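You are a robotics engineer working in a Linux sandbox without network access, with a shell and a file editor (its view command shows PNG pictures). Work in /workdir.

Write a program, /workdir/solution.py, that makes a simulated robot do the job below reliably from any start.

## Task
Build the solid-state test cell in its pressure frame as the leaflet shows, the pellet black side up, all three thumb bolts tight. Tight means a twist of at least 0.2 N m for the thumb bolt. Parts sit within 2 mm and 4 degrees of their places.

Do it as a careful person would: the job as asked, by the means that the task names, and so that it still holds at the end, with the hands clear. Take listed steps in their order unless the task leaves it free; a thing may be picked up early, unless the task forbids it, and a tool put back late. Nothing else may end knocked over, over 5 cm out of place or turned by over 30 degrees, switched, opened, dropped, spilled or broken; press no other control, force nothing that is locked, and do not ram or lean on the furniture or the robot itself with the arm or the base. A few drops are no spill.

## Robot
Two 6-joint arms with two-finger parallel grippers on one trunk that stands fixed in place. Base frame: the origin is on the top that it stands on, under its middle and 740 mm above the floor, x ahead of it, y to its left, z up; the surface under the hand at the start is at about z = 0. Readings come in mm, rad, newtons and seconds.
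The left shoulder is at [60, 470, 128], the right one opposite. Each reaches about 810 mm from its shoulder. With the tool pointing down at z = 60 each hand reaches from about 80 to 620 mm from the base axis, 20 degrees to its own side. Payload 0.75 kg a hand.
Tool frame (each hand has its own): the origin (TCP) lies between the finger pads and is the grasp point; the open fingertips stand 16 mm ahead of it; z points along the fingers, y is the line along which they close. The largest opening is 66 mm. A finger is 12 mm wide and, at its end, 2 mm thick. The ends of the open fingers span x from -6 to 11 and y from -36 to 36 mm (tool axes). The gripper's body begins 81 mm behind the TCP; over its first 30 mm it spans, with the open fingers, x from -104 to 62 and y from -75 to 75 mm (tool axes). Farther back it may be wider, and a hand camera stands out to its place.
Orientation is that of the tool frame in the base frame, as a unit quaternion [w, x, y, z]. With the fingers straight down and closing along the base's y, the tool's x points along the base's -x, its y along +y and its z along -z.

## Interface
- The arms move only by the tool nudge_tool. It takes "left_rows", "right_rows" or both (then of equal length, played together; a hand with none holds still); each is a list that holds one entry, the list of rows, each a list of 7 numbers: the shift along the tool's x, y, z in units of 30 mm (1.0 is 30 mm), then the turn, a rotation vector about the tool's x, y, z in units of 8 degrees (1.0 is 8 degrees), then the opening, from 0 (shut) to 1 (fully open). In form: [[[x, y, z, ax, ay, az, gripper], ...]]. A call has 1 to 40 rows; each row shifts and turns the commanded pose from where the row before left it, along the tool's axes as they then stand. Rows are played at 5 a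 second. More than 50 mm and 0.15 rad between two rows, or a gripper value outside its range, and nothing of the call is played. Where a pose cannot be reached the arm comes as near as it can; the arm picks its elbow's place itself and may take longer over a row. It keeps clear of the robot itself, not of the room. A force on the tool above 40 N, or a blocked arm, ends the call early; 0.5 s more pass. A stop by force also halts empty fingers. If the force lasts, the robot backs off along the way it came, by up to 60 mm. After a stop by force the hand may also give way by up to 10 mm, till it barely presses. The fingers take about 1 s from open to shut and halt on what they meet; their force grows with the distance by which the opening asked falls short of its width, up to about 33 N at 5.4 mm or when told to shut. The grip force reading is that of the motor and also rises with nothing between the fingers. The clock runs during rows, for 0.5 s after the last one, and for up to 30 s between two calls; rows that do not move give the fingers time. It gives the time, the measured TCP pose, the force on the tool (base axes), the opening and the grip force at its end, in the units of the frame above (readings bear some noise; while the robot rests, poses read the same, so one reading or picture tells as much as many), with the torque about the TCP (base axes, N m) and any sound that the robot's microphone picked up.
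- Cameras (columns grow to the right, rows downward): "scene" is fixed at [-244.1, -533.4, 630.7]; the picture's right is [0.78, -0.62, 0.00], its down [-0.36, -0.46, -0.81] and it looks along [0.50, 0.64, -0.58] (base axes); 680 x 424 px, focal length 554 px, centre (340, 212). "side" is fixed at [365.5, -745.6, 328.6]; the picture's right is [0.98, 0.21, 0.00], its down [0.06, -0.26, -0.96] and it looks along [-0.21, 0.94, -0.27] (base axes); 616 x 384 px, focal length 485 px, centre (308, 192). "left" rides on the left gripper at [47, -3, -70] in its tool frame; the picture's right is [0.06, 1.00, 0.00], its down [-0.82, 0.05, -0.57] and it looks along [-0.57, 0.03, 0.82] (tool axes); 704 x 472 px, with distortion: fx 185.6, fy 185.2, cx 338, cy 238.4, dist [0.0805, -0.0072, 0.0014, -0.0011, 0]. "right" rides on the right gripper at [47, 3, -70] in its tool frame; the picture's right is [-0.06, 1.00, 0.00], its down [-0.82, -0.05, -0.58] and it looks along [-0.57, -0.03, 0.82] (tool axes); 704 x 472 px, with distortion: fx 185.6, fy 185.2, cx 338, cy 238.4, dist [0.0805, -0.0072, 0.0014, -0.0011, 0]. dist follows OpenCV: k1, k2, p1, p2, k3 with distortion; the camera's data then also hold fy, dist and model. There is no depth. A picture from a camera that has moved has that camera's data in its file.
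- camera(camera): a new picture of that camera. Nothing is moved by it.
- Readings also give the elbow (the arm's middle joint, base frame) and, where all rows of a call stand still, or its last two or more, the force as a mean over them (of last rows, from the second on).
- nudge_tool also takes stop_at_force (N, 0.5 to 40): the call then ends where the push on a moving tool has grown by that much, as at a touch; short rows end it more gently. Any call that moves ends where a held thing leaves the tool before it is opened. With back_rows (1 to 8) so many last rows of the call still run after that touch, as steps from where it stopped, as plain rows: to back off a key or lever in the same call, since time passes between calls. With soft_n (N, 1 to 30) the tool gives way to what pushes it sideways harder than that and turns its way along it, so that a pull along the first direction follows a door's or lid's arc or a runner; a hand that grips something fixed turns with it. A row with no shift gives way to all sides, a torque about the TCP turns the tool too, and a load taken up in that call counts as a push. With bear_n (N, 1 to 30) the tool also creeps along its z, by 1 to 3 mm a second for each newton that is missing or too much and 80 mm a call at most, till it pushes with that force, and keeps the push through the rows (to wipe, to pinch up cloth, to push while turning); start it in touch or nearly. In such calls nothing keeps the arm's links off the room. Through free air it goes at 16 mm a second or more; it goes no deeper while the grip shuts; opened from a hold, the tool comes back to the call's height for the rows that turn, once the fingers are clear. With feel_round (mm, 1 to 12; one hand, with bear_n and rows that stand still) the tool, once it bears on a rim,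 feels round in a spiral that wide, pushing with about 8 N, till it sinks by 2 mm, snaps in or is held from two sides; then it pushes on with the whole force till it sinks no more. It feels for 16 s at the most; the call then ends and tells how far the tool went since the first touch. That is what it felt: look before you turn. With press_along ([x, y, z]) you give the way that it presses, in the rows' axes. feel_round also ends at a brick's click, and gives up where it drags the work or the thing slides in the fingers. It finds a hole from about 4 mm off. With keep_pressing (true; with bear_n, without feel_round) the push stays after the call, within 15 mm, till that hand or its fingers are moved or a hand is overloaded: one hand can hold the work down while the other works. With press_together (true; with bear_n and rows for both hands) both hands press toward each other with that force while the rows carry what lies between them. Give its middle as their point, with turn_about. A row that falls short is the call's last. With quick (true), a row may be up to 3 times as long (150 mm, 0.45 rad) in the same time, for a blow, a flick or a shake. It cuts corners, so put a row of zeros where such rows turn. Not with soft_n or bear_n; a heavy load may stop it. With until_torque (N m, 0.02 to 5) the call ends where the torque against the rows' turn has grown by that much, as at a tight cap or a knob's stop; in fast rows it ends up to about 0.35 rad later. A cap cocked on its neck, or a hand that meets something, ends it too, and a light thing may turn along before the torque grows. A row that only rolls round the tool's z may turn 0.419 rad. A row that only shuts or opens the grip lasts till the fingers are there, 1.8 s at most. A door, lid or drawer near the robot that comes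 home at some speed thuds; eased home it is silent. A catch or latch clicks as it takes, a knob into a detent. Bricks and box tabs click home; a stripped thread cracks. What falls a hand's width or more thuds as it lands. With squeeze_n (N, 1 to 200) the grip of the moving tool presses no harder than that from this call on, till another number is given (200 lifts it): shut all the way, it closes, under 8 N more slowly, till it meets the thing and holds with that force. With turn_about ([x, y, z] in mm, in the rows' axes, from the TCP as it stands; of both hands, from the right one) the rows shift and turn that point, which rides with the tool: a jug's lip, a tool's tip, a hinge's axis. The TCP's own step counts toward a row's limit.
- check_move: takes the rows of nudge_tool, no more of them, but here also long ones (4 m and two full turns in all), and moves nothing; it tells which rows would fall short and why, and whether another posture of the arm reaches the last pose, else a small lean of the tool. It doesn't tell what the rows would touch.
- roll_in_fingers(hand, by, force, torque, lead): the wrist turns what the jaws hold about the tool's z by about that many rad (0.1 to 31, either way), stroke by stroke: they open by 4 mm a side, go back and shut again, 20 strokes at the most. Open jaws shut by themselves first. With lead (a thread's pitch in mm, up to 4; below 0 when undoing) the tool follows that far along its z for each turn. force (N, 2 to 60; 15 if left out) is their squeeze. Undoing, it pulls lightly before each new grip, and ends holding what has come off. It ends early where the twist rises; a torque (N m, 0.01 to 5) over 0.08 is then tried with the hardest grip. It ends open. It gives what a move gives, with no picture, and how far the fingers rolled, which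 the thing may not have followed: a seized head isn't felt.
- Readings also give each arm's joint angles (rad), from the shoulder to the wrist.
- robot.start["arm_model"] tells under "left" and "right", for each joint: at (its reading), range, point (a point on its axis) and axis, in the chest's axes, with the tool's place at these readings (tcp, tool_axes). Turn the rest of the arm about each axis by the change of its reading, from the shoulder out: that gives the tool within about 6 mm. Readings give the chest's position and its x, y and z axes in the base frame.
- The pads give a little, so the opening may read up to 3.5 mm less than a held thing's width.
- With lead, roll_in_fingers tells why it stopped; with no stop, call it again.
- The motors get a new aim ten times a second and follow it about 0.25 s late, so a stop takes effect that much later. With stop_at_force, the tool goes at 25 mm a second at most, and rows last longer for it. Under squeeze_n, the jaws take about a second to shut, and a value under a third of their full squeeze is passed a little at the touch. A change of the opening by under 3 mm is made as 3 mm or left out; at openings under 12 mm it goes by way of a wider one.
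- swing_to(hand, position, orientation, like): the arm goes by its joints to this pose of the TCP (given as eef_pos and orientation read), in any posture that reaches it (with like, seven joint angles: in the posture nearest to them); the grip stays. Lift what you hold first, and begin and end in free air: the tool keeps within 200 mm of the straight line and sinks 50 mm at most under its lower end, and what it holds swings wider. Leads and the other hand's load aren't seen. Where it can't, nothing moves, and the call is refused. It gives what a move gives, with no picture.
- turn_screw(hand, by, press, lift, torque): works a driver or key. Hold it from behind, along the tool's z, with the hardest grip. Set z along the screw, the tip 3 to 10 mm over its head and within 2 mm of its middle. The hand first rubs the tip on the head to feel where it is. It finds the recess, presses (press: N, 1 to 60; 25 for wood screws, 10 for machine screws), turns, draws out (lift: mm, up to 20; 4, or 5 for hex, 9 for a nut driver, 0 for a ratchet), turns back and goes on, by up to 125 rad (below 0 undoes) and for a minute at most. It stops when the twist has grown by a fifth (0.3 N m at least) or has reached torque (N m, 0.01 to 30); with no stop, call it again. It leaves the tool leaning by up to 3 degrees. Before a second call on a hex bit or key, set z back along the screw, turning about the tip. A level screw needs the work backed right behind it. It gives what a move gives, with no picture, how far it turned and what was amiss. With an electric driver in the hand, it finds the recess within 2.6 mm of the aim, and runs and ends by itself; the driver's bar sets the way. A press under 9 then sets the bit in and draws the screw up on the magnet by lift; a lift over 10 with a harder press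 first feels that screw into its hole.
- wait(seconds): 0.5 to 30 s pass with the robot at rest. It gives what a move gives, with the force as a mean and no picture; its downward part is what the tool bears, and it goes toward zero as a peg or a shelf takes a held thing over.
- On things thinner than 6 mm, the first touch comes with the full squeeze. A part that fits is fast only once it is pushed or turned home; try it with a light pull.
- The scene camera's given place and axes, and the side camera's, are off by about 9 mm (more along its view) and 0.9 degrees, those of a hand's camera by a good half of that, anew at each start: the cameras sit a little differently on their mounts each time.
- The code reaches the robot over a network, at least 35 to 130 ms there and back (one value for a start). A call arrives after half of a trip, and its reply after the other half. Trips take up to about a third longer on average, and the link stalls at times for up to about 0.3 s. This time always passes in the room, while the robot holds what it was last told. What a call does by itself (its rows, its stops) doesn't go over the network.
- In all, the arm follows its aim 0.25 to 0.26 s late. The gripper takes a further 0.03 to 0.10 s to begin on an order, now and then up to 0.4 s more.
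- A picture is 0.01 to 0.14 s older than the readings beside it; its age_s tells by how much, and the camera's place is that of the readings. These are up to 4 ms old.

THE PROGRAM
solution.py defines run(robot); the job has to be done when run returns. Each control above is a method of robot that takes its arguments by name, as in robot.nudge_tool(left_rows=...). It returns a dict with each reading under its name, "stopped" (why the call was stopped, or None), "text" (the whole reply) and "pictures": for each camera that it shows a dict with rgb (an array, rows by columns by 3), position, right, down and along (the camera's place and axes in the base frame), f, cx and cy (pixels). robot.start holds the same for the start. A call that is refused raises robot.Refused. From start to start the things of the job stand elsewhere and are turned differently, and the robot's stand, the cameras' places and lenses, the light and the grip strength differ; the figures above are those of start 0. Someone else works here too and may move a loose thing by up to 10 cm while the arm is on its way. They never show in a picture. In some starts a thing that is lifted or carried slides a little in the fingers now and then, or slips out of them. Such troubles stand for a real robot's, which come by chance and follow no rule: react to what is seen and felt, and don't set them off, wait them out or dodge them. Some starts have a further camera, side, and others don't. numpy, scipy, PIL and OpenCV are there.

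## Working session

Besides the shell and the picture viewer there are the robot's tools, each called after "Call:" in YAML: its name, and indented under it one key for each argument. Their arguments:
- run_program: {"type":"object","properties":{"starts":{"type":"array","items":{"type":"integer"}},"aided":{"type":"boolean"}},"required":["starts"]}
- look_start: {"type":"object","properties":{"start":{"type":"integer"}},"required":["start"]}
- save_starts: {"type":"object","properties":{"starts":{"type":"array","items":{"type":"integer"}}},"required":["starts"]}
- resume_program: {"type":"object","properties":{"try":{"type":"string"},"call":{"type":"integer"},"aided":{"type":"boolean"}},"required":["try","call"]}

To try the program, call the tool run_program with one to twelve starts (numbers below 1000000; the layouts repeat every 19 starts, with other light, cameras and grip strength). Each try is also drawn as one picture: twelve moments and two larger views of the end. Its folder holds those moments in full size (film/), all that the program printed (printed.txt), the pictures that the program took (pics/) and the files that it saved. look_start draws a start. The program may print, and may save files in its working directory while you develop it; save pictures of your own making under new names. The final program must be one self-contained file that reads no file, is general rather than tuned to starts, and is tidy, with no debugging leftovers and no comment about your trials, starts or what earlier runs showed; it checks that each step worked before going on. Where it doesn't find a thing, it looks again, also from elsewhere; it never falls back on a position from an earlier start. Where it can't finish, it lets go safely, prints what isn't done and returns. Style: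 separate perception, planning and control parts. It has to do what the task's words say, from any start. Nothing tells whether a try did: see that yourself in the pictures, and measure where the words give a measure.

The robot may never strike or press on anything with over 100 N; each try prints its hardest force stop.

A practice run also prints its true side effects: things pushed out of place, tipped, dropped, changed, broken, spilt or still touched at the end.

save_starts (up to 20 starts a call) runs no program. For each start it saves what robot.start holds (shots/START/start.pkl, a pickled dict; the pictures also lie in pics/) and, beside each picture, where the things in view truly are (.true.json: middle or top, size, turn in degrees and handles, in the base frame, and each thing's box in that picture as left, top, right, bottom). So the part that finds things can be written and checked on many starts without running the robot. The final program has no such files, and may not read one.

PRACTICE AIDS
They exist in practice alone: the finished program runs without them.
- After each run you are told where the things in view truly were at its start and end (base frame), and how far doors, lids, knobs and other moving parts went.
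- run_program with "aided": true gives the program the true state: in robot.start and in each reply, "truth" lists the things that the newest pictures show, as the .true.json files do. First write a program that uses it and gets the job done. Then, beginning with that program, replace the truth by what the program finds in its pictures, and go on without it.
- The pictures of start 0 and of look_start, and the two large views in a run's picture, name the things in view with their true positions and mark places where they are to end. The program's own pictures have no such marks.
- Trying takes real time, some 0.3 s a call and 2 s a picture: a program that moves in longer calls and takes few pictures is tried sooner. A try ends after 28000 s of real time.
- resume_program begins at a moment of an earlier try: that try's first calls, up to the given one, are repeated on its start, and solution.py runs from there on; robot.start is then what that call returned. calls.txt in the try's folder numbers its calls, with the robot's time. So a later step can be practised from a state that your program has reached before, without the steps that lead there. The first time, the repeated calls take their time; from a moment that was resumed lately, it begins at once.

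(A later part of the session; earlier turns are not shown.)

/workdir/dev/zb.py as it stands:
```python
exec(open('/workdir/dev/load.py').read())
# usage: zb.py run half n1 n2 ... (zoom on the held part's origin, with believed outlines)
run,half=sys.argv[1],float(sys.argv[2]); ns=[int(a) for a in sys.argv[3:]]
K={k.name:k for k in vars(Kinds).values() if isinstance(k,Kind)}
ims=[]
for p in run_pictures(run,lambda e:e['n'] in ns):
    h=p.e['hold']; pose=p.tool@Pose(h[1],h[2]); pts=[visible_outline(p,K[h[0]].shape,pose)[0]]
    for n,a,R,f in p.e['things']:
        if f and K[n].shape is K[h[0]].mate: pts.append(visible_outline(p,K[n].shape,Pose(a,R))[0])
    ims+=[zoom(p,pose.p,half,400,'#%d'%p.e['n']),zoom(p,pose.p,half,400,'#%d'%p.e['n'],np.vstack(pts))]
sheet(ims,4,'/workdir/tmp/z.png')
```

View /workdir/tmp/z.png

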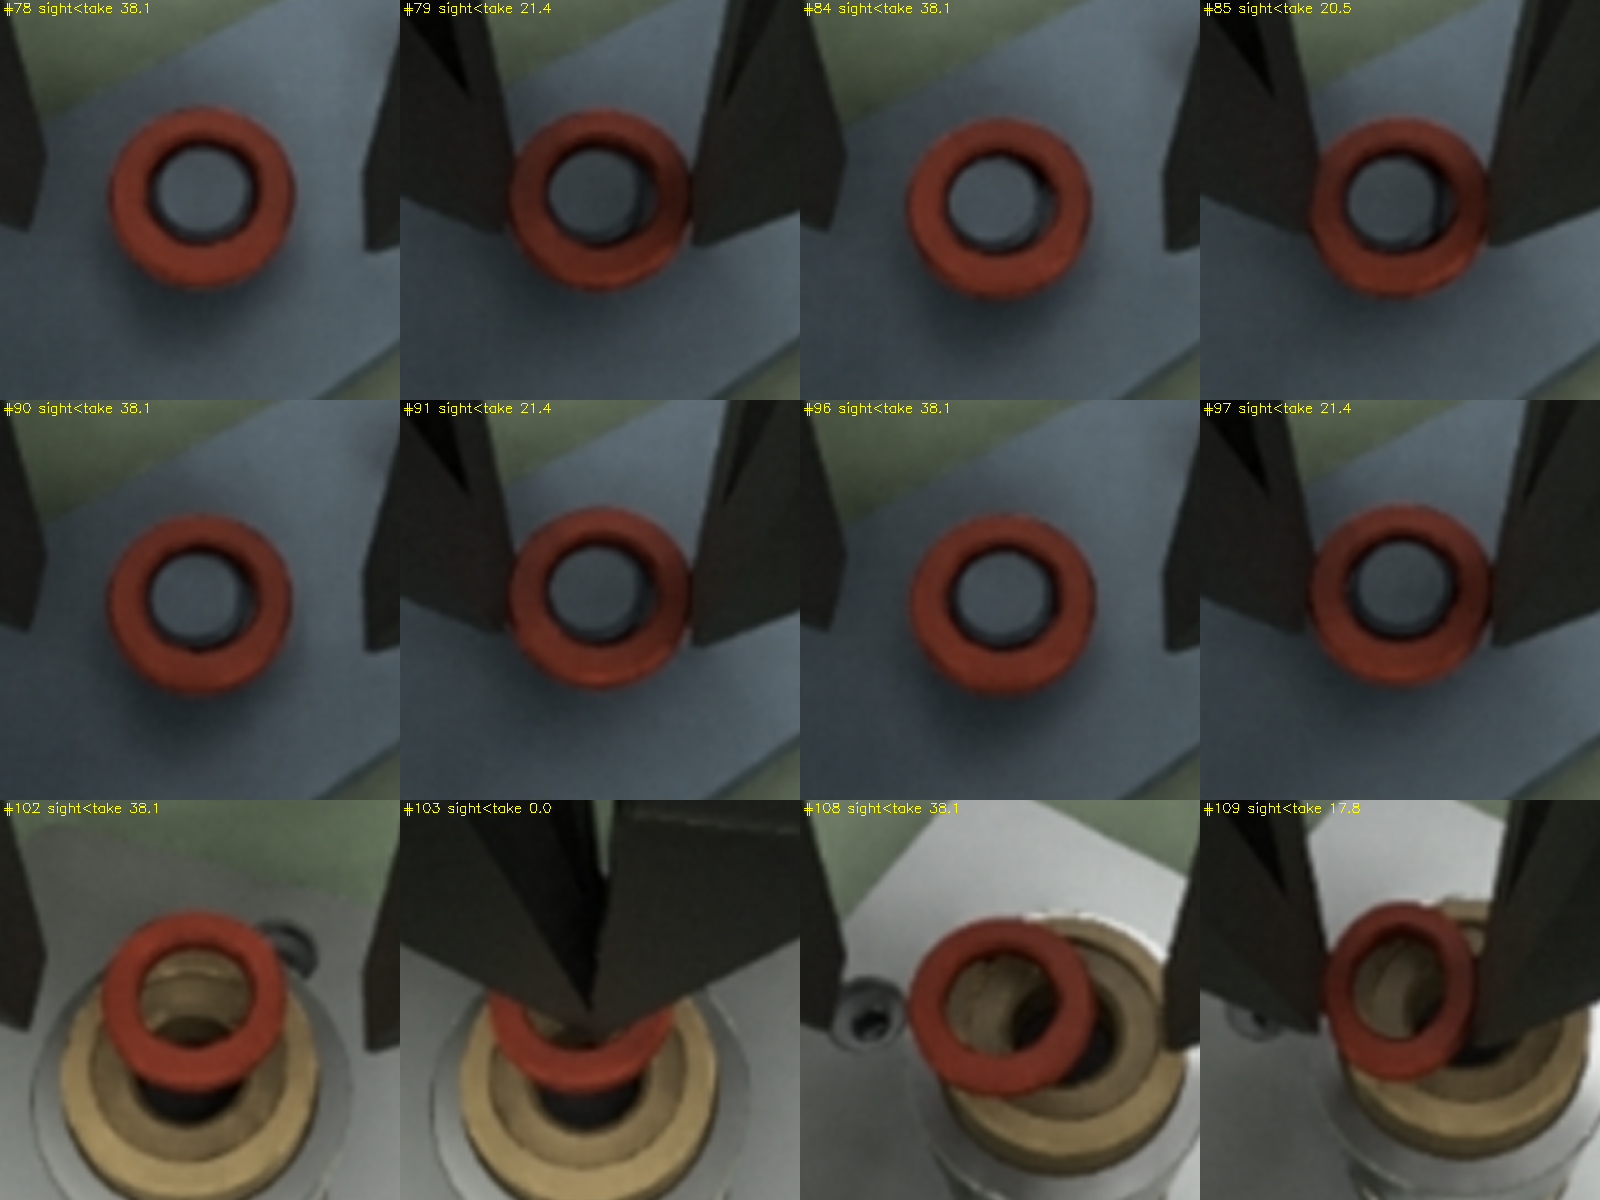

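```bash
cd /workdir; awk '/TAKE pellet/{f=1} f' runs/023_start40/notes.txt | cut -c1-330 | head -60; echo; awk '/TAKE lower/{f=1} f' runs/023_start39/notes.txt | cut -c1-250 | head -150 | grep -v "search"
```

```text
 446 TAKE pellet left 0 [286.29, 258.18, 22.0] to [212.21, 24.17, 65.0]
 451   loose #71 [0.76, -0.02, -0.31] 0.85 52 [-0.88, 0.09, -0.1]
 457   loose #72 [0.05, -0.1, -0.01] 0.92 51 
 461   loose #73 [0.44, 0.42, 0.06] 1.0 23 
 464   hold [3.54, 0.05, 19.26] 12.2 4.1
 469   held #74 [0.02, -0.0, 0.2] [0.04, 0.3, 0.0] 0.99 23 z 96.96
 469   base #74 [-0.15, 0.02, 0.22, 0.09]
 469   fitted cell body [-3.48, -0.92, 42.97] 0.18 0.61 125
 482   feed 2.4 14 end -1.5(0.1,0.2)9N | 3.4(0.1,0.6)-0 2.6(0.4,0.2)1 2.1(0.4,0.2)0 2.2(-0.6,-0.3)0 2.2(-0.4,-0.2)1 2.2(-0.4,-0.2)-0 2.3(-0.4,-0.2)0 2.3(-0.4,-0.2)-0 2.0(1.0,-0.0)-1 0.3(-0.0,1.1)-0 -1.3(-0.7,1.5)2 -1.1(-0.2,1.1)2 -1.3(0.1,0.5)3 -1.5(0.1,0.2)9
 482   held #75 [-2.0, -0.06, -2.17] [-0.09, -18.08, -0.01] 0.77 30 z 79.45
 482   base #75 [0.04, 0.11, 0.11, -0.04]
 482   fitted cell body [-3.31, -1.02, 42.93] 0.07 0.59 102
 494   feed 2.4 9 end 0.3(-0.0,0.4)5N | 2.8(0.5,-2.0)-2 3.7(1.9,0.4)-0 3.1(-0.2,0.1)1 2.7(-0.0,-0.4)1 2.2(0.3,-0.3)1 1.2(0.2,0.6)1 0.3(0.1,0.4)5 0.3(0.1,0.4)4 0.3(-0.0,0.4)5
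 494   held #76 [-0.1, -0.18, -0.17] [-0.0, -0.24, -0.0] 0.69 28 z 79.19
 494   base #76 [0.19, -0.33, 0.02, 0.0]
 494   fitted cell body [-3.22, -0.76, 43.05] 0.03 0.31 51
 502   feed 2.4 7 end 0.8(0.1,-0.3)6N | 1.5(-0.5,1.4)-2 3.6(-0.1,-0.1)-0 3.2(0.1,-0.9)1 2.1(0.1,0.1)0 0.6(0.1,-0.0)4 0.6(0.1,0.0)1 0.8(0.1,-0.3)6
 502   held #77 [3.07, -0.17, -4.53] [-0.09, -5.05, -0.01] 0.72 28 z 84.62
 502   base #77 [-0.1, -0.23, 0.23, -0.12]
 502   fitted cell body [-3.59, 0.26, 43.02] 0.03 0.41 48
 512   feed 2.4 10 end 5.6(0.4,0.1)10N | 6.1(0.1,-0.2)2 6.1(0.1,-0.3)5 6.1(0.1,0.1)4 5.7(0.4,-0.1)11 5.8(0.4,-0.0)8 5.8(0.2,-0.1)8 5.8(0.2,-0.1)9 6.0(0.3,-0.3)10 6.0(0.5,-0.3)9 5.6(0.4,0.1)10
 512   held #78 [2.06, -0.19, -4.83] [-0.01, 1.36, -0.0] 0.86 28 z 89.73
 512   base #78 [0.19, 0.19, -0.09, -0.04]
 512   fitted cell body [-1.07, -1.15, 43.07] 0.12 0.81 38
 521   feed 2.4 10 end 11.2(0.0,0.5)20N | 11.5(-0.6,0.4)12 11.3(-0.4,0.3)15 11.2(-0.5,0.3)17 11.1(-0.3,0.7)21 10.9(-0.1,0.5)20 10.9(-0.1,0.5)22 11.1(0.0,0.5)24 11.0(0.0,0.4)24 11.1(0.1,0.1)18 11.2(0.0,0.5)20
 521   held #79 [-1.5, 0.12, -0.55] [0.0, -0.02, 0.0] 0.72 28 z 89.66
 521   base #79 [0.12, -0.1, 0.11, 0.09]
 521   fitted cell body [1.73, -0.78, 43.03] 0.11 0.8 35
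 530   feed 2.4 10 end 10.7(0.7,1.6)26N | 10.9(0.8,1.8)25 10.9(0.8,1.7)27 10.6(0.7,1.7)29 10.6(0.7,1.7)31 10.6(0.5,1.6)30 10.4(0.5,1.5)33 10.4(0.5,1.4)31 10.4(0.7,1.5)30 10.9(1.0,0.6)25 10.7(0.7,1.6)26
 530   held #80 [0.01, -0.04, -0.0] [-0.01, -0.13, -0.0] 0.78 28 z 89.4
 530   base #80 [-0.08, 0.13, -0.04, -0.04]
 530   fitted cell body [2.26, -1.09, 43.0] 0.06 0.84 35
 534 STOP stopped (left hand): the force on the tool passed its limit at 40 N (the readings are from after the stop); the commanded pose is now the measured one
 534 RECOVER the left arm was stopped: stopped (left hand): the force on the tool passed its limit at 40 N (the readings are from after the stop); the commanded pose is now the measured one
 543   held #81 [-3.16, 0.64, 9.68] [0.03, -3.87, 0.0] 0.95 30 z 21.2
 546 STOP stopped in row 4 (left hand): the force on the tool passed its limit at 40 N (the readings are from after the stop); the commanded pose is now the measured one
 546 RECOVER the left arm was stopped: stopped in row 4 (left hand): the force on the tool passed its limit at 40 N (the readings are from after the stop); the commanded pose is now the measured one
 548 STOP stopped in row 2 (left hand): the force on the tool passed its limit at 40 N (the readings are from after the stop); the commanded pose is now the measured one
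 548 RECOVER the left arm was stopped: stopped in row 2 (left hand): the force on the tool passed its limit at 40 N (the readings are from after the stop); the commanded pose is now the measured one
 552   held #82 [-0.93, 0.04, 0.32] [-0.01, 0.07, -0.01] 0.97 30 z 22.79
 555 STOP stopped in row 4 (left hand): the force on the tool passed its limit at 40 N (the readings are from after the stop); the commanded pose is now the measured one
 555 RECOVER the left arm was stopped: stopped in row 4 (left hand): the force on the tool passed its limit at 40 N (the readings are from after the stop); the commanded pose is now the measured one
 560   held #83 [-0.11, 0.18, 0.76] [0.03, 0.01, 0.02] 0.86 31 z 21.65
 563 STOP stopped in row 4 (left hand): the force on the tool passed its limit at 40 N (the readings are from after the stop); the commanded pose is now the measured one
 563 RECOVER the left arm was stopped: stopped in row 4 (left hand): the force on the tool passed its limit at 40 N (the readings are from after the stop); the commanded pose is now the measured one
 568   held #84 [-2.08, -0.11, 4.8] [-0.05, -1.12, -0.01] 0.92 33 z 17.18
 576 RECOVER the left hand is held back by something
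 582   held #85 [-0.22, 0.19, 4.21] [0.01, 4.11, 0.0] 0.83 25 z 10.34
 589 GIVE UP the left hand is held back by something
 595   held #86 [-2.11, 0.14, 3.39] [-0.02, -4.39, -0.0] 0.94 25 z 6.79
 603 END

 290 TAKE lower seal ring right 4 [280.56, 72.35, 22.0] to [186.52, -66.96, 39.0]
 304   loose #49 [0.96, 0.47, -0.09] 0.94 65 [-0.36, 0.93, 0.55]
 308   loose #50 [-0.21, 0.19, -0.15] 0.82 65 
 315   loose #51 [0.42, 0.04, -0.15] 0.74 52 
 318   hold [1.71, 0.05, 18.01] 21.4 2.8
 324   held #52 [0.65, -0.09, -0.16] [-0.01, -0.49, 0.0] 0.59 52 z 79.81
 324   base #52 [-0.21, 0.32, 0.4, 0.02]
 324   fitted steel piston [0.7, -0.24, 26.93] 0.08 0.7 52
 335   feed 26.0 12 end -4.9(-0.2,-0.2)4N | 1.6(0.7,-0.8)1 3.5(0.1,-0.4)-0 2.8(0.2,-0.1)1 2.8(0.2,0.0)1 1.3(-1.1,-0.5)0 0.8(-1.2,-1.1)1 -2.3(-0.8,-1.9)1 -3.6(-0.3,-1.3)2 -4.5(-0.4,-0.6)0 -4.5(-0.1,0.5)1 -4.8(-0.1,-0.1)2 -4.9(-0.2,-0.2)4
 335   held #53 [-0.67, -0.05, -0.6] [0.0, -13.98, 0.0] 0.77 36 z 61.16
 335   base #53 [-0.27, 0.01, 0.35, 0.0]
 335   fitted steel piston [2.44, -0.98, 26.97] 0.12 0.41 60
 373   feed 26.0 39 end -26.7(-0.4,-1.6)5N | 1.4(0.1,-0.1)-2 2.1(0.2,-0.1)-0 1.1(0.2,-0.7)1 -0.5(0.0,-1.1)1 -1.0(0.1,-0.1)-0 -1.4(-0.1,-0.7)0 -2.6(-0.2,-0.5)3 -3.5(-0.2,-0.9)2 -4.1(0.0,-1.2)3 -4.3(-0.0,-0.5)2 -5.9(-0.2,-0.8)4 -7.4(-0.4,-1.1)3 -7.4(-0
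 373 RECOVER the lower seal ring has left the fingers
 396   base #56 [0.17, -0.43, -0.32, 0.04]
 396   fitted steel piston [-0.39, -0.53, 26.96] 0.04 0.48 96
 396   fitted lower seal ring [3.13, -1.17, 39.07] 0.06 0.64 34
 396   base #56 [0.3, -0.09, -0.34, -0.14]
 396   fitted steel piston [0.66, -0.39, 26.99] 0.07 0.58 103
 396   fitted lower seal ring [0.7, 1.25, 39.16] 0.0 0.55 34
 396   base #56 [-0.23, 0.51, -0.02, 0.06]
 396   fitted steel piston [1.09, -0.4, 27.02] 0.07 0.85 97
 396   fitted lower seal ring [-2.66, 2.95, 39.05] 0.09 0.45 29
 396 SEAT lower seal ring False
 411 found lower seal ring [185.78, -68.11, 39.0] from [187.62, -67.16, 39.0]
 411 TAKE lower seal ring right 0 [185.78, -68.11, 39.0] to [186.28, -66.64, 39.0]
 418   loose #60 [3.98, 8.53, 0.0] 0.48 18 [-0.24, 0.85, 0.44]
 424   loose #61 [-0.04, 0.79, 0.04] 0.52 12 
 428   loose #62 [0.0, 0.0, 0.0] 0.0 0 
 428 RECOVER the lower seal ring is not where it was
 450 found lower seal ring [186.18, -69.32, 65.0] from [189.71, -58.79, 39.04]
 450 TAKE lower seal ring right 0 [186.18, -69.32, 65.0] to [186.28, -66.64, 39.0]
 458   loose #66 [0.14, 0.18, -0.44] 0.79 65 [-0.14, 0.85, 0.45]
 463   loose #67 [-0.4, -0.05, -0.15] 0.58 65 
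 468   loose #68 [-0.26, -0.91, 0.38] 0.67 52 
 471   hold [3.7, -0.19, 16.68] 21.4 2.4
 473   held #69 [0.07, -0.01, -0.43] [-0.08, -0.65, -0.0] 0.73 52 z 83.06
 473   base #69 [0.14, 0.16, 0.22, 0.03]
 473   fitted steel piston [0.87, 0.19, 26.95] 0.09 0.64 53
 478 STOP stopped (right hand): the held thing left the tool; the commanded pose is now the measured one
 478 RECOVER the right arm was stopped: stopped (right hand): the held thing left the tool; the commanded pose is now the measured one
 500   base #72 [-0.39, -0.59, -0.23, -0.01]
 500   fitted steel piston [-0.42, -1.19, 27.0] 0.17 0.55 99
 500   fitted lower seal ring [0.64, -1.06, 39.01] 0.01 0.76 33
 500   base #72 [0.37, -0.2, -0.22, -0.05]
 500   fitted steel piston [-0.82, -1.81, 26.95] 0.07 0.67 96
 500   fitted lower seal ring [0.99, 0.59, 39.19] 0.05 0.53 34
 500   base #72 [0.22, 0.36, -0.18, 0.04]
 500   fitted steel piston [1.25, -0.23, 27.05] 0.1 0.52 96
 500   fitted lower seal ring [-2.34, -0.98, 38.95] 0.13 0.58 34
 500 SEAT lower seal ring True
 500 TAKE cell body left -8 [395.16, 233.86, 0.0] to [186.63, -66.9, 43.0]
 511   loose #73 [-0.54, 0.3, -1.0] 0.85 212 [0.18, 0.25, 0.26]
 517   loose #74 [-0.39, -0.46, 0.22] 0.82 208 
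 519   loose #75 [1.01, -0.21, -0.25] 0.83 157 
 522   hold [-0.75, 0.08, 35.04] 29.2 13.7
 529   held #76 [0.16, -0.07, -0.04] [0.11, 0.28, 0.02] 0.85 157 z 84.34
 529   base #76 [0.2, 0.05, -0.07, -0.0]
 529   fitted steel piston [1.25, -0.23, 27.0] 0.02 0.0 0
 546   feed 22.0 19 end -0.5(1.2,-0.1)9N | 3.9(0.8,0.5)1 4.0(1.1,-0.1)1 4.1(1.1,0.4)0 3.7(0.8,-0.0)3 3.8(0.5,-0.1)1 3.7(0.6,-0.2)-0 3.7(0.6,-0.2)2 3.4(1.0,-0.0)2 3.1(1.0,-0.3)4 3.3(0.7,-0.0)4 2.6(1.1,0.1)4 2.5(1.2,0.2)3 2.0(2.0,-0.3)9 1.9(2.1,-0.2)5 
 546   held #77 [-0.05, 0.2, -0.04] [-0.43, -0.05, -0.06] 0.86 158 z 64.5
 546   base #77 [-0.32, -0.28, -0.13, 0.06]
 546   fitted steel piston [1.25, -0.23, 27.0] 0.05 0.0 0
 568   feed 22.0 24 end -22.0(-0.8,0.7)7N | 3.7(1.6,-0.6)0 2.7(0.4,0.2)0 2.1(0.2,0.4)-1 2.3(0.2,0.4)0 2.6(-0.3,0.3)0 2.8(0.1,0.2)0 2.8(0.4,-0.4)1 -0.3(-0.1,1.4)0 -2.2(-0.6,1.6)-1 -3.2(-0.6,1.1)-0 -3.2(-0.8,1.1)1 -5.6(-0.9,0.6)2 -6.4(-0.6,1.1)0 -6.4(-
 568   held #78 [0.05, 0.02, 0.09] [-0.02, 0.13, -0.0] 0.85 158 z 42.76
 574   base #79 [0.41, 0.07, 0.27, -0.03]
 574   fitted steel piston [1.25, -0.23, 27.0] 0.1 0.0 0
 574   fitted cell body [0.83, -0.72, 42.74] 0.45 0.82 212
 574 SEAT cell body True
 574 TAKE steel jacket left 40 [24.8, 131.36, 0.0] to [130.0, 100.0, 0.0]
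 585   loose #80 [-0.69, -0.37, 0.86] 0.79 162 [-0.83, -0.02, -0.04]
 592   loose #81 [0.19, 0.07, 0.02] 0.68 162 
 596   loose #82 [0.65, 0.12, 0.09] 0.75 127 
 598   hold [12.43, 0.17, 21.44] 39.4 17.4
 602   held #83 [0.07, 0.05, -0.08] [0.02, 0.26, -0.02] 0.77 125 z 16.79
 614   feed 0.0 11 end 1.2(0.5,-0.6)4N | 1.0(0.9,2.1)-0 2.1(0.8,0.1)-2 2.0(0.7,0.3)-0 2.0(0.7,0.3)-1 2.0(0.7,0.3)-1 2.0(0.7,0.3)-1 2.5(-0.8,-0.1)-1 2.3(-0.5,0.1)-1 1.6(1.2,-0.9)0 1.6(1.2,-1.0)-0 1.2(0.5,-0.6)4
 620 TAKE steel jacket left 12 [130.47, 99.42, 0.0] to [186.93, -67.07, 49.0]
 626   loose #84 [-0.06, -1.07, -0.02] 0.79 160 [-0.85, -0.0, -0.01]
 630   loose #85 [-0.23, -0.35, 0.47] 0.76 160 
 634   loose #86 [-0.62, -0.22, 0.4] 0.75 124 
 637   hold [6.17, 0.13, 24.0] 39.4 18.1
 641   held #87 [0.24, -0.0, -0.19] [0.04, 0.1, -0.01] 0.9 123 z 98.22
 641   base #87 [-0.54, 0.4, 0.19, 0.09]
 641   fitted cell body [0.84, -0.77, 42.97] 0.11 0.76 98
 667   feed 32.0 29 end -31.5(-0.1,-0.2)4N | 3.8(-0.8,1.1)-0 1.2(-0.8,-0.0)-1 2.0(-0.9,0.6)-1 2.5(-0.8,0.2)-1 2.3(-0.6,-0.3)-1 2.4(-0.6,-0.3)-1 2.4(-0.6,-0.3)-1 2.5(-0.6,-0.3)-2 1.0(-0.5,0.4)-2 1.0(-0.5,0.4)-1 -0.8(-0.4,0.5)-0 -1.0(0.2,0.8)-1 -4.7(-0
 667   held #88 [0.21, -0.01, -0.33] [-0.0, 0.81, -0.0] 0.88 56 z 49.92
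 673   base #89 [-0.18, 0.02, 0.24, -0.0]
 673   fitted cell body [0.61, -0.3, 42.83] 0.11 0.88 141
 673   fitted steel jacket [1.03, -0.65, 48.86] 0.44 0.84 98
 673 SEAT steel jacket True
 673 TAKE pellet left 8 [294.92, 161.94, 22.0] to [186.2, -66.64, 65.0]
 678   loose #90 [-0.55, 0.16, -0.1] 0.91 51 [-0.83, 0.12, -0.1]
 682   loose #91 [-0.27, 0.11, 0.09] 0.96 50 
 691   loose #92 [-0.02, 0.27, 0.15] 0.99 24 
 694   hold [3.98, 0.1, 19.98] 12.1 7.9
 700 SOUND heard: thud
 700 STOP stopped in row 23 (left hand): the held thing left the tool; the commanded pose is now the measured one
 700 RECOVER the left arm was stopped: stopped in row 23 (left hand): the held thing left the tool; the commanded pose is now the measured one
 728 found pellet [209.89, -37.9, 21.0] from [191.97, -59.61, 22.14]
 728 TAKE pellet right 0 [209.89, -37.9, 21.0] to [186.2, -66.64, 65.0]
 738   loose #96 [-0.32, 0.11, -0.11] 0.88 24 [-1.11, 0.11, -0.1]
 743   loose #97 [0.0, 0.0, 0.0] 0.0 0 
 743 RECOVER the pellet is not where it was
 762 found pellet [210.14, -37.91, 20.89] from [209.57, -37.79, 20.89]
 762 TAKE pellet right 0 [210.14, -37.91, 20.89] to [186.2, -66.64, 65.0]
 769   loose #101 [-0.1, 0.4, -0.15] 0.82 28 [-1.09, 0.09, -0.1]
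 773   loose #102 [0.0, 0.0, 0.0] 0.0 0 
 773 RECOVER the pellet is not where it was
 792 found pellet [210.02, -37.81, 20.74] from [210.04, -37.51, 20.74]
 792 TAKE pellet right 0 [210.02, -37.81, 20.74] to [186.2, -66.64, 65.0]
 798   loose #106 [-0.28, 0.19, -0.01] 0.86 27 [-1.12, 0.09, -0.13]
 803   loose #107 [0.0, 0.0, 0.0] 0.0 0 
 803 RECOVER the pellet is not where it was
 822 found pellet [210.43, -37.82, 20.73] from [209.74, -37.62, 20.73]
 822 TAKE pellet right 0 [210.43, -37.82, 20.73] to [186.2, -66.64, 65.0]
 828   loose #111 [-0.56, 0.27, -0.07] 0.91 24 [-1.07, 0.1, -0.08]
 833   loose #112 [0.0, 0.0, 0.0] 0.0 0 
 833 RECOVER the pellet is not where it was
 852 found pellet [210.15, -37.96, 20.66] from [209.86, -37.55, 20.66]
 852 TAKE pellet right 0 [210.15, -37.96, 20.66] to [186.2, -66.64, 65.0]
 858   loose #116 [-0.55, 0.59, -0.11] 0.71 28 [-1.13, 0.13, -0.12]
 863   loose #117 [0.0, 0.0, 0.0] 0.0 0 
 863 RECOVER the pellet is not where it was
 883 found pellet [210.19, -37.85, 20.55] from [209.6, -37.37, 20.55]
 883 TAKE pellet right 0 [210.19, -37.85, 20.55] to [186.2, -66.64, 65.0]
 889   loose #121 [-0.12, 0.28, -0.09] 0.87 24 [-1.11, 0.1, -0.13]
 893   loose #122 [0.0, 0.0, 0.0] 0.0 0 
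 893 GIVE UP the pellet is not where it was
 906 END
```

View /workdir/runs/023_start40/film.png

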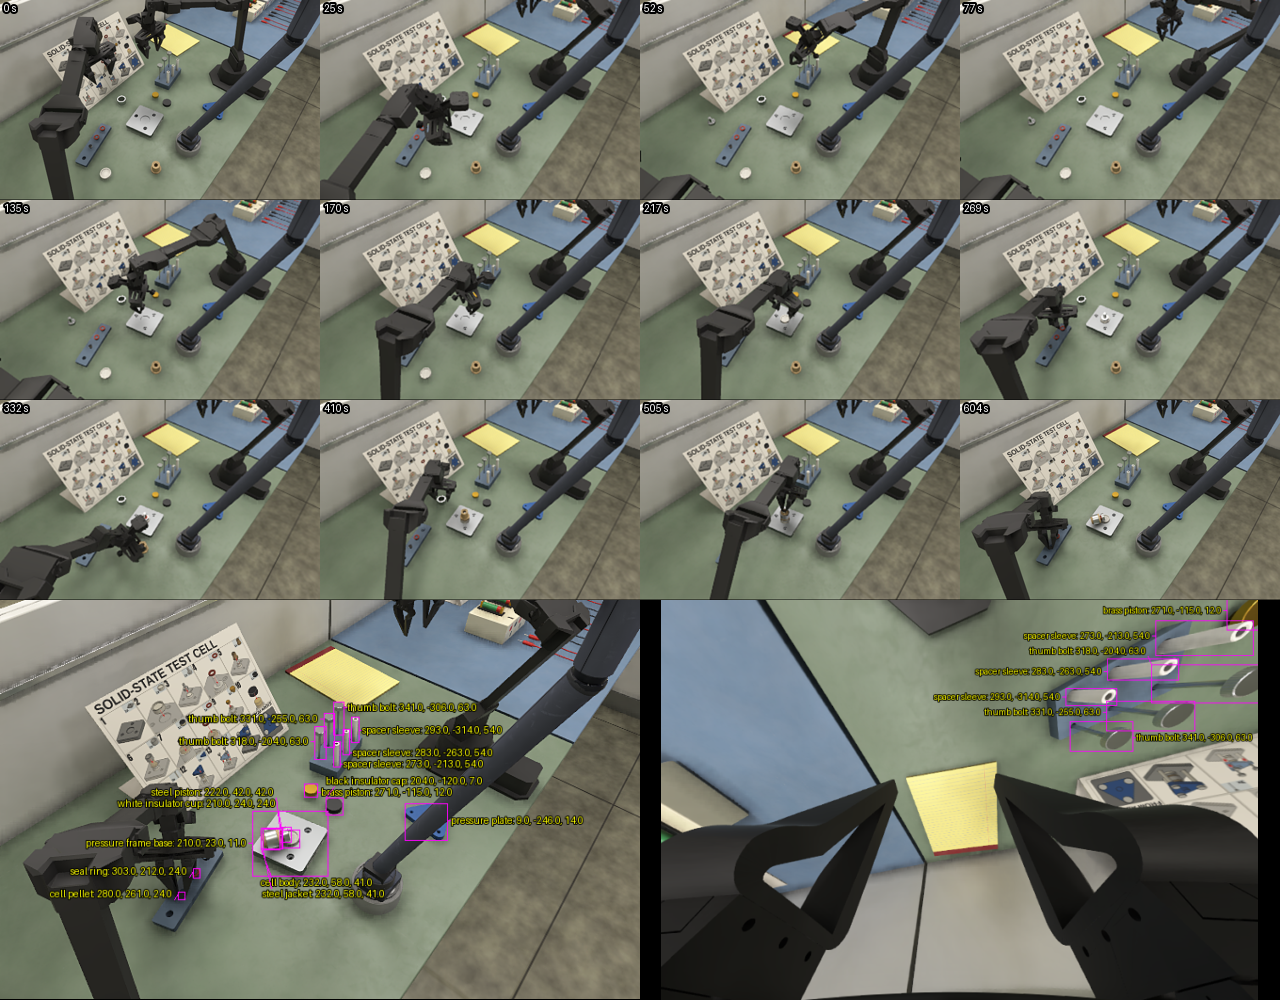

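```bash
cd /workdir; awk '/TAKE white/{f=1} /TAKE pellet/{f=0} f' runs/023_start40/notes.txt | grep -E "TAKE|fitted|SEAT|feed|base" | cut -c1-150; python3 dev/zb.py 023_start40 45 74 75 76 77 78 79
```

```text
 176 TAKE white cup left 0 [163.11, 289.23, 0.0] to [211.91, 24.33, 17.0]
 199   base #40 [0.46, 0.15, 0.09, 0.26]
 211   feed 4.0 13 end -3.5(-0.1,-0.3)8N | 2.9(1.2,0.5)1 1.3(0.9,1.2)0 2.7(0.8,0.4)-2 2.9(0.1,-0.2)-0 2.8(0.2,-0.7)0 0.8(0.1,1.0)1 -0.7(0.2,0.7)1 -1.1
 217   base #42 [0.15, -0.56, 0.43, -0.09]
 217   fitted white cup [-0.25, -0.17, 17.43] 0.23 0.63 121
 217 SEAT white cup True
 217 TAKE steel piston left 0 [455.17, 232.91, 0.0] to [212.51, 23.91, 27.0]
 241   base #46 [-0.36, 0.16, 0.29, -0.03]
 241   fitted white cup [-0.31, -0.22, 16.98] 0.01 0.79 66
 250   feed 4.0 9 end -5.7(0.1,-0.1)5N | 2.1(0.0,0.2)-1 0.3(0.1,1.1)-1 -1.4(0.2,0.6)0 -2.4(0.3,0.3)1 -2.9(0.3,0.4)0 -4.6(-0.4,0.7)-0 -5.2(-0.2,0.2)1 -
 256   base #48 [-0.29, -0.12, 0.16, -0.08]
 256   fitted white cup [-0.47, 0.33, 16.99] 0.06 0.66 60
 256   fitted steel piston [-0.18, -0.37, 25.66] 0.63 0.76 94
 256 SEAT steel piston True
 256 TAKE lower seal ring left 0 [315.81, 173.95, 22.0] to [211.86, 23.95, 39.0]
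 275   base #52 [0.43, 0.16, 0.31, 0.01]
 275   fitted steel piston [-0.09, -0.32, 26.96] 0.05 0.77 58
 301   feed 26.0 32 end -26.2(0.4,-0.6)5N | 4.6(1.8,-0.1)1 2.7(0.7,0.4)-1 2.6(-0.1,-0.2)0 2.0(-0.1,-0.2)0 0.6(-0.1,0.2)0 0.2(-0.1,0.4)1 -1.6(0.3,0.8)1
 307   base #54 [0.12, -0.18, 0.34, 0.06]
 307   fitted steel piston [0.0, -0.37, 26.91] 0.15 0.55 97
 307   fitted lower seal ring [0.24, -0.26, 38.64] 0.08 0.96 24
 307 SEAT lower seal ring True
 307 TAKE cell body left 35 [36.25, 154.35, 0.0] to [130.0, 125.0, 0.0]
 337   feed 0.0 7 end 1.1(0.3,-1.0)4N | 2.8(-1.1,0.9)1 1.6(-0.4,0.1)0 2.5(-0.3,0.2)-1 1.6(0.2,-0.2)1 1.1(0.2,-0.9)3 1.2(0.3,-1.1)4 1.1(0.3,-1.0)4
 343 TAKE cell body left -8 [130.3, 123.97, 0.0] to [212.41, 23.92, 43.0]
 366   base #62 [-0.38, 0.07, 0.13, -0.11]
 366   fitted steel piston [0.0, -0.37, 27.0] 0.0 0.0 0
 392   feed 22.0 31 end -22.8(-0.2,0.1)7N | 5.2(0.5,0.1)2 3.4(0.3,0.6)-0 1.2(0.1,0.5)-1 2.2(0.0,1.2)-2 5.0(0.3,-1.2)-1 3.7(-0.6,-0.8)-1 2.8(0.6,-0.3)-
 397   base #64 [0.21, 0.05, 0.05, 0.1]
 397   fitted steel piston [0.0, -0.37, 27.0] 0.05 0.0 0
 397   fitted cell body [-1.06, -0.78, 42.89] 0.16 0.8 214
 397 SEAT cell body True
 397 TAKE steel jacket left 0 [375.85, 10.33, 0.0] to [212.24, 24.04, 49.0]
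 422   base #68 [0.14, 0.17, 0.39, 0.1]
 422   fitted cell body [-1.15, -0.88, 42.93] 0.09 0.84 102
 441   feed 32.0 23 end -32.5(0.2,-0.1)5N | -0.6(0.1,1.4)-1 1.4(-0.0,0.2)-1 0.8(-0.0,-0.1)-1 0.8(0.4,-1.1)-0 -1.9(-0.4,0.9)1 -3.1(-0.2,0.5)-0 -3.6(-0.
 446   base #70 [-0.18, -0.04, -0.12, -0.14]
 446   fitted cell body [-1.36, -0.68, 42.95] 0.05 0.81 130
 446   fitted steel jacket [-1.25, -0.67, 48.68] 0.68 0.73 89
 446 SEAT steel jacket True
```

View /workdir/tmp/z.png

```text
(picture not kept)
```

```bash
cd /workdir; cat src/30_picture.py src/50_calibration.py
```

```text
# =====================================================================
# Perception: pictures and the fitting of outlines
# =====================================================================

EDGE_COLOURS = np.array([[0.333, 0.333, 0.333], [-1.6, 1.6, 0.0], [0.6, 0.6, -1.2]], np.float32)

# Corners of the finger on the +y side, from its pad's plane, in tool axes.
FINGER_HULL = np.array([[-1.8, 0.0, 16.0], [7.3, 0.0, 16.0], [8.0, 1.3, 16.0], [-22.0, 5.5, -42.0], [22.0, 5.5, -42.0],
                        [-22.0, 30.0, -42.0], [22.0, 30.0, -42.0], [-22.0, 7.0, -66.0], [22.0, 7.0, -66.0],
                        [-22.0, 30.0, -66.0], [22.0, 30.0, -66.0]])


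def camera_pose(data):
    axes = np.array([data["right"], data["down"], data["along"]], float).T
    return Pose(data["position"], Rotation.from_matrix(axes).as_matrix())


class Picture:
    """A hand camera's picture, with the best known pose of the tool and of the camera on it."""

    def __init__(self, data, angles, tool, mount, opening):
        self.rgb = data["rgb"]
        self.size = np.array(self.rgb.shape[1::-1])
        self.focal = np.array([data["f"], data["fy"]], float)
        self.centre = np.array([data["cx"], data["cy"]], float)
        self.distortion = np.array(data["dist"], float)
        self.angles, self.tool, self.mount, self.opening = angles, tool, mount, opening
        self.masked = np.zeros(self.rgb.shape[:2], np.uint8)

    @property
    @lru_cache(maxsize=5)
    def colours(self):
        """Lightness and two colour differences, smoothed against the grain."""
        colours = cv2.transform(self.rgb.astype(np.float32), EDGE_COLOURS)
        return cv2.merge([cv2.GaussianBlur(plane, (0, 0), blur) for plane, blur in zip(cv2.split(colours), (0.5, 0.9, 0.9))])

    @property
    def camera(self):
        return self.tool @ self.mount

    def pixels(self, local):
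        """Pixels of points given in the camera's axes; far outside for points out of view."""
        flat = local[..., :2] / np.maximum(local[..., 2:], 1e-3)
        x, y = flat[..., :1], flat[..., 1:]
        r2 = np.minimum(x * x + y * y, 6.0)
        k1, k2, p1, p2, _ = self.distortion
        skew = np.concatenate([2 * p1 * x * y + p2 * (r2 + 2 * x * x), p1 * (r2 + 2 * y * y) + 2 * p2 * x * y], -1)
        bent = flat * (1 + k1 * r2 + k2 * r2 * r2) + np.where(r2 < 6.0, skew, 0.0)
        return np.clip(bent * self.focal + self.centre, -5000, 5000)

    def project(self, points):
        return self.pixels(self.camera.local(points))

    def mask_fingers(self):
        self.masked[:] = 0
        for side in (1, -1):
            corners = (FINGER_HULL + [0, self.opening / 2, 0]) * [1, side, 1]
            share = np.linspace(0, 1, 7)[:, None, None, None]
            local = self.mount.local((corners[:, None] * share + corners[None] * (1 - share)).reshape(-1, 3))
            outline = self.pixels(local[local[:, 2] > 5]).astype(np.int32)
            cv2.fillConvexPoly(self.masked, cv2.convexHull(outline), 1)
        self.masked = cv2.dilate(self.masked, np.ones((5, 5), np.uint8))

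    def shows(self, pixels):
        inside = np.all((pixels > 3) & (pixels < self.size - 4), axis=-1)
        index = np.where(inside[..., None], pixels + 0.5, 0).astype(int)
        return inside & (self.masked[index[..., 1], index[..., 0]] == 0)

    def normals(self, points, tangents):
        pixels = self.project(points)
        return pixels, unit(self.project(points + 0.1 * tangents) - pixels)[..., ::-1] * [1, -1]

    def nearest_edges(self, pixels, normals, reach):
        """For each pixel, the offset along its normal to a strong edge nearby, and that edge's worth."""
        steps = np.arange(-reach - 1, reach + 1.01, 0.5)
        line = pixels[:, None] + steps[None, :, None] * normals[:, None]
        profile = sum(cv2.remap(self.colours, (line + side * normals[:, None, ::-1] * [1, -1]).astype(np.float32),
                                None, cv2.INTER_CUBIC, borderMode=cv2.BORDER_REPLICATE) for side in (-1, 0, 1)) / 3
        slope = np.linalg.norm(profile[:, 2:] - profile[:, :-2], axis=2)
        slope /= 0.5 * profile[:, :, 0].mean(axis=1, keepdims=True) + 40
        before, here, after = slope[:, :-2], slope[:, 1:-1], slope[:, 2:]
        offsets = steps[2:-2] + np.clip(0.25 * (before - after) / np.minimum(before - 2 * here + after, -1e-9), -1, 1)
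        strength = np.where((here >= before) & (here > after), here, 0.0)
        best = (np.minimum(strength, 0.3) * np.exp(-(offsets / reach) ** 2)).argmax(axis=1)
        rows = np.arange(len(best))
        return offsets[rows, best], np.clip((strength[rows, best] - 0.03) / 0.08, 0, 1)

    def best_shifts(self, pixels, normals, reach, count=1):
        """The pixel shifts at which an outline lies best on the picture's edges."""
        low = np.maximum(pixels.min(axis=0).astype(int) - reach - 6, 0)
        high = np.minimum(pixels.max(axis=0).astype(int) + reach + 7, self.size)
        window = np.s_[low[1]:high[1], low[0]:high[0]]
        soft = cv2.GaussianBlur(self.colours[window], (0, 0), 0.9)
        scale = (self.masked[window] == 0)[:, :, None] / (4 * soft[:, :, :1] + 320)
        gx, gy = cv2.Sobel(soft, -1, 1, 0) * scale, cv2.Sobel(soft, -1, 0, 1) * scale
        xx, xy, yy = (np.pad((a * b).sum(axis=2), reach + 1) for a, b in ((gx, gx), (gx, gy), (gy, gy)))
        score = np.zeros((2 * reach + 1, 2 * reach + 1), np.float32)
        for (u, v), (nx, ny) in zip(np.round(pixels).astype(int) - low + 1, normals):
            near = np.s_[v:v + 2 * reach + 1, u:u + 2 * reach + 1]
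            across = np.abs(nx * nx * xx[near] + 2 * nx * ny * xy[near] + ny * ny * yy[near])
            along = np.abs(xx[near] + yy[near] - across)
            score += np.clip(np.sqrt(across) - np.sqrt(along), -0.02, 0.07)
        rows, columns = np.nonzero(score == cv2.dilate(score, np.ones((5, 5), np.uint8)))
        order = np.argsort(-score[rows, columns])[:count]
        return np.c_[columns[order], rows[order]] - reach


class Fit:
    """A pose found in a picture. support: the share of the expected outline that lies on edges."""

    def __init__(self, pose, support=0.0, points=0, information=None):
        self.pose, self.support, self.points, self.information = pose, support, points, information


def visible_outline(picture, shape, pose, blockers=()):
    eye = picture.camera.p
    points, tangents = shape.outline(pose.local(eye))
    points, tangents = pose.apply(points), tangents @ pose.R.T
    seen = picture.shows(picture.project(points))
    for other, place in blockers:
        seen &= ~other.hides(place.local(points), place.local(eye), -1.0)
    return points[seen], tangents[seen]


def refine_pose(picture, shape, start, expected, doubt, blockers, reaches):
    """Draws an outline onto the nearby edges. doubt: covariance of the pose about the expected one."""
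    pose, prior = start, np.linalg.inv(doubt)
    for reach in reaches:
        points, tangents = visible_outline(picture, shape, pose, blockers)
        if len(points) < 8:
            return Fit(pose)
        pixels, normals = picture.normals(points, tangents)
        offsets, worth = picture.nearest_edges(pixels, normals, reach)
        edges, own = pixels + normals * offsets[:, None], pose.local(points)
        slopes = np.stack([((picture.project(points + 0.1 * axis) - pixels) * normals).sum(axis=1) / 0.1
                           for axis in np.eye(3)], axis=1)
        jacobian = np.c_[slopes, np.cross(points - pose.p, slopes)]
        for round_ in range(4):
            errors = ((picture.project(pose.apply(own)) - edges) * normals).sum(axis=1)
            weights = worth / (1 + (errors / max(0.8, 0.6 * reach * 0.7 ** round_)) ** 2) ** 2 / 0.6 ** 2
            information = jacobian.T @ (jacobian * weights[:, None])
            pull = jacobian.T @ (weights * errors) + prior @ expected.change_to(pose)
            pose = pose.varied(-np.linalg.solve(information + prior, pull))
    agreed = float((worth * np.exp(-(errors / 0.9) ** 4)).sum())
    return Fit(pose, agreed / len(points), len(points), information)


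def fit_pose(picture, shape, expected, doubt, search=0.0, blockers=(), tries=3):
    """Finds a shape within about search mm of where it is expected."""
    doubt = np.diag(np.square(doubt)) if np.ndim(doubt) == 1 else doubt
    points, tangents = visible_outline(picture, shape, expected, blockers)
    if len(points) < 8:
        return Fit(expected)
    if not search:
        return refine_pose(picture, shape, expected, expected, doubt, blockers, (3, 2, 2))
    pixels, normals = picture.normals(points, tangents)
    middle = points.mean(axis=0)
    slopes = np.array([picture.project(middle + axis) - picture.project(middle) for axis in np.eye(3)]).T
    spread = doubt[:3, :3] @ slopes.T @ np.linalg.inv(slopes @ doubt[:3, :3] @ slopes.T + 1e-3 * np.eye(2))
    reach = int(np.clip(search * np.abs(slopes).max(), 3, 60))
    fits = [refine_pose(picture, shape, expected.shifted(spread @ shift), expected, doubt, blockers,
                        (6, 4, 3, 2, 2) if shape.radius > 40 else (3, 2, 2))
            for shift in picture.best_shifts(pixels, normals, reach, tries)]
    return max(fits, key=lambda fit: fit.support * min(1.0, fit.points / (0.7 * len(points))))


# =====================================================================
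# Perception: where the tool and its camera truly are
# =====================================================================

class Calibration:
    """One arm's hidden errors: joint offsets, bending under weight, and the camera's seat on the hand."""

    DOUBT = np.r_[np.full(6, 0.03), 0.002, 0.002, 0.02, 0.02, np.full(3, 5.0), np.full(3, 0.01)]
    USUAL_TORQUE = np.array([0.0, 6.0, 3.4, 0.0, 0.0, 0.0])

    def __init__(self, kinematics, nominal_mount):
        self.kinematics, self.nominal_mount = kinematics, nominal_mount
        self.values = np.zeros(len(self.DOUBT))
        self.finger_sightings, self.base_sightings = [], []

    def deflection(self, a):
        load = self.kinematics.weight_torque(a) - self.USUAL_TORQUE
        return self.values[:6] + np.r_[0.0, self.values[6:10], 0.0] * load

    def tool(self, a):
        return self.kinematics.forward(a + self.deflection(a))

    def angles_for(self, pose):
        """The joint readings at which the tool truly has this pose, or None."""
        a = self.kinematics.inverse(pose)
        return None if a is None else a - self.deflection(a - self.values[:6])

    @property
    def mount(self):
        return self.nominal_mount.varied(self.values[10:])

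    def note_fingers(self, picture, fit):
        turn = np.kron(np.eye(2), picture.tool.R)
        doubt = np.linalg.inv(turn.T @ fit.information @ turn) * 4 + np.diag(np.square([0.15] * 3 + [0.002] * 3))
        self.finger_sightings.append((picture.camera.inverse() @ fit.pose, np.linalg.cholesky(np.linalg.inv(doubt)).T))

    def note_base(self, picture, fit):
        doubt = np.linalg.inv(fit.information + 1e-6 * np.eye(6)) + reading_doubt(picture, fit.pose.p)
        self.base_sightings.append((picture.angles, picture.camera.inverse() @ fit.pose,
                                    np.linalg.cholesky(np.linalg.inv(doubt)).T))

    def misfits(self, base):
        mount = self.mount
        parts = [weight @ Pose(np.zeros(3)).change_to(mount @ seen) for seen, weight in self.finger_sightings]
        parts += [weight @ base.change_to(self.tool(a) @ mount @ seen) for a, seen, weight in self.base_sightings]
        return [part / (1 + part @ part / 30) ** 0.25 for part in parts] + [self.values / self.DOUBT]


def reading_doubt(picture, point, shift=0.35, turn=0.002):
    """Covariance of a thing's pose that comes from the unknown rest of the camera's own pose."""
    carry = np.eye(6)
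    carry[:3, 3:] = np.cross(np.eye(3), point - picture.camera.p).T
    return carry @ np.diag(np.square([shift] * 3 + [turn] * 3)) @ carry.T


def calibrate(calibrations, base):
    """Fits both arms' errors and the base's place on the table to all sightings; returns that place."""
    count = len(Calibration.DOUBT)

    def misfits(x):
        moved = base.varied(np.array([x[0], x[1], 0, 0, 0, x[2]]))
        parts = [x[:3] / [50.0, 50.0, 1.0]]
        for i, calibration in enumerate(calibrations):
            calibration.values = x[3 + i * count:3 + (i + 1) * count]
            parts += calibration.misfits(moved)
        return np.concatenate(parts)

    x = np.concatenate([np.zeros(3)] + [c.values for c in calibrations])
    scale = np.concatenate([[5.0, 5.0, 0.02]] + [c.DOUBT for c in calibrations])
    x = least_squares(misfits, x, x_scale=scale, max_nfev=8).x
    misfits(x)
    return base.varied(np.array([x[0], x[1], 0, 0, 0, x[2]]))


def find_fingertips(picture):
    shape, doubt = Fingertips(picture.opening), [6.0] * 3 + [0.012] * 3
    picture.masked[:] = 0
    fits = [fit_pose(picture, shape, picture.tool.shifted(depth * picture.camera.R[:, 2]), doubt, 16.0, tries=2)
            for depth in (-12, -6, 0, 6, 12)]
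    picture.mask_fingers()
    return max(fits, key=lambda fit: fit.support)
```

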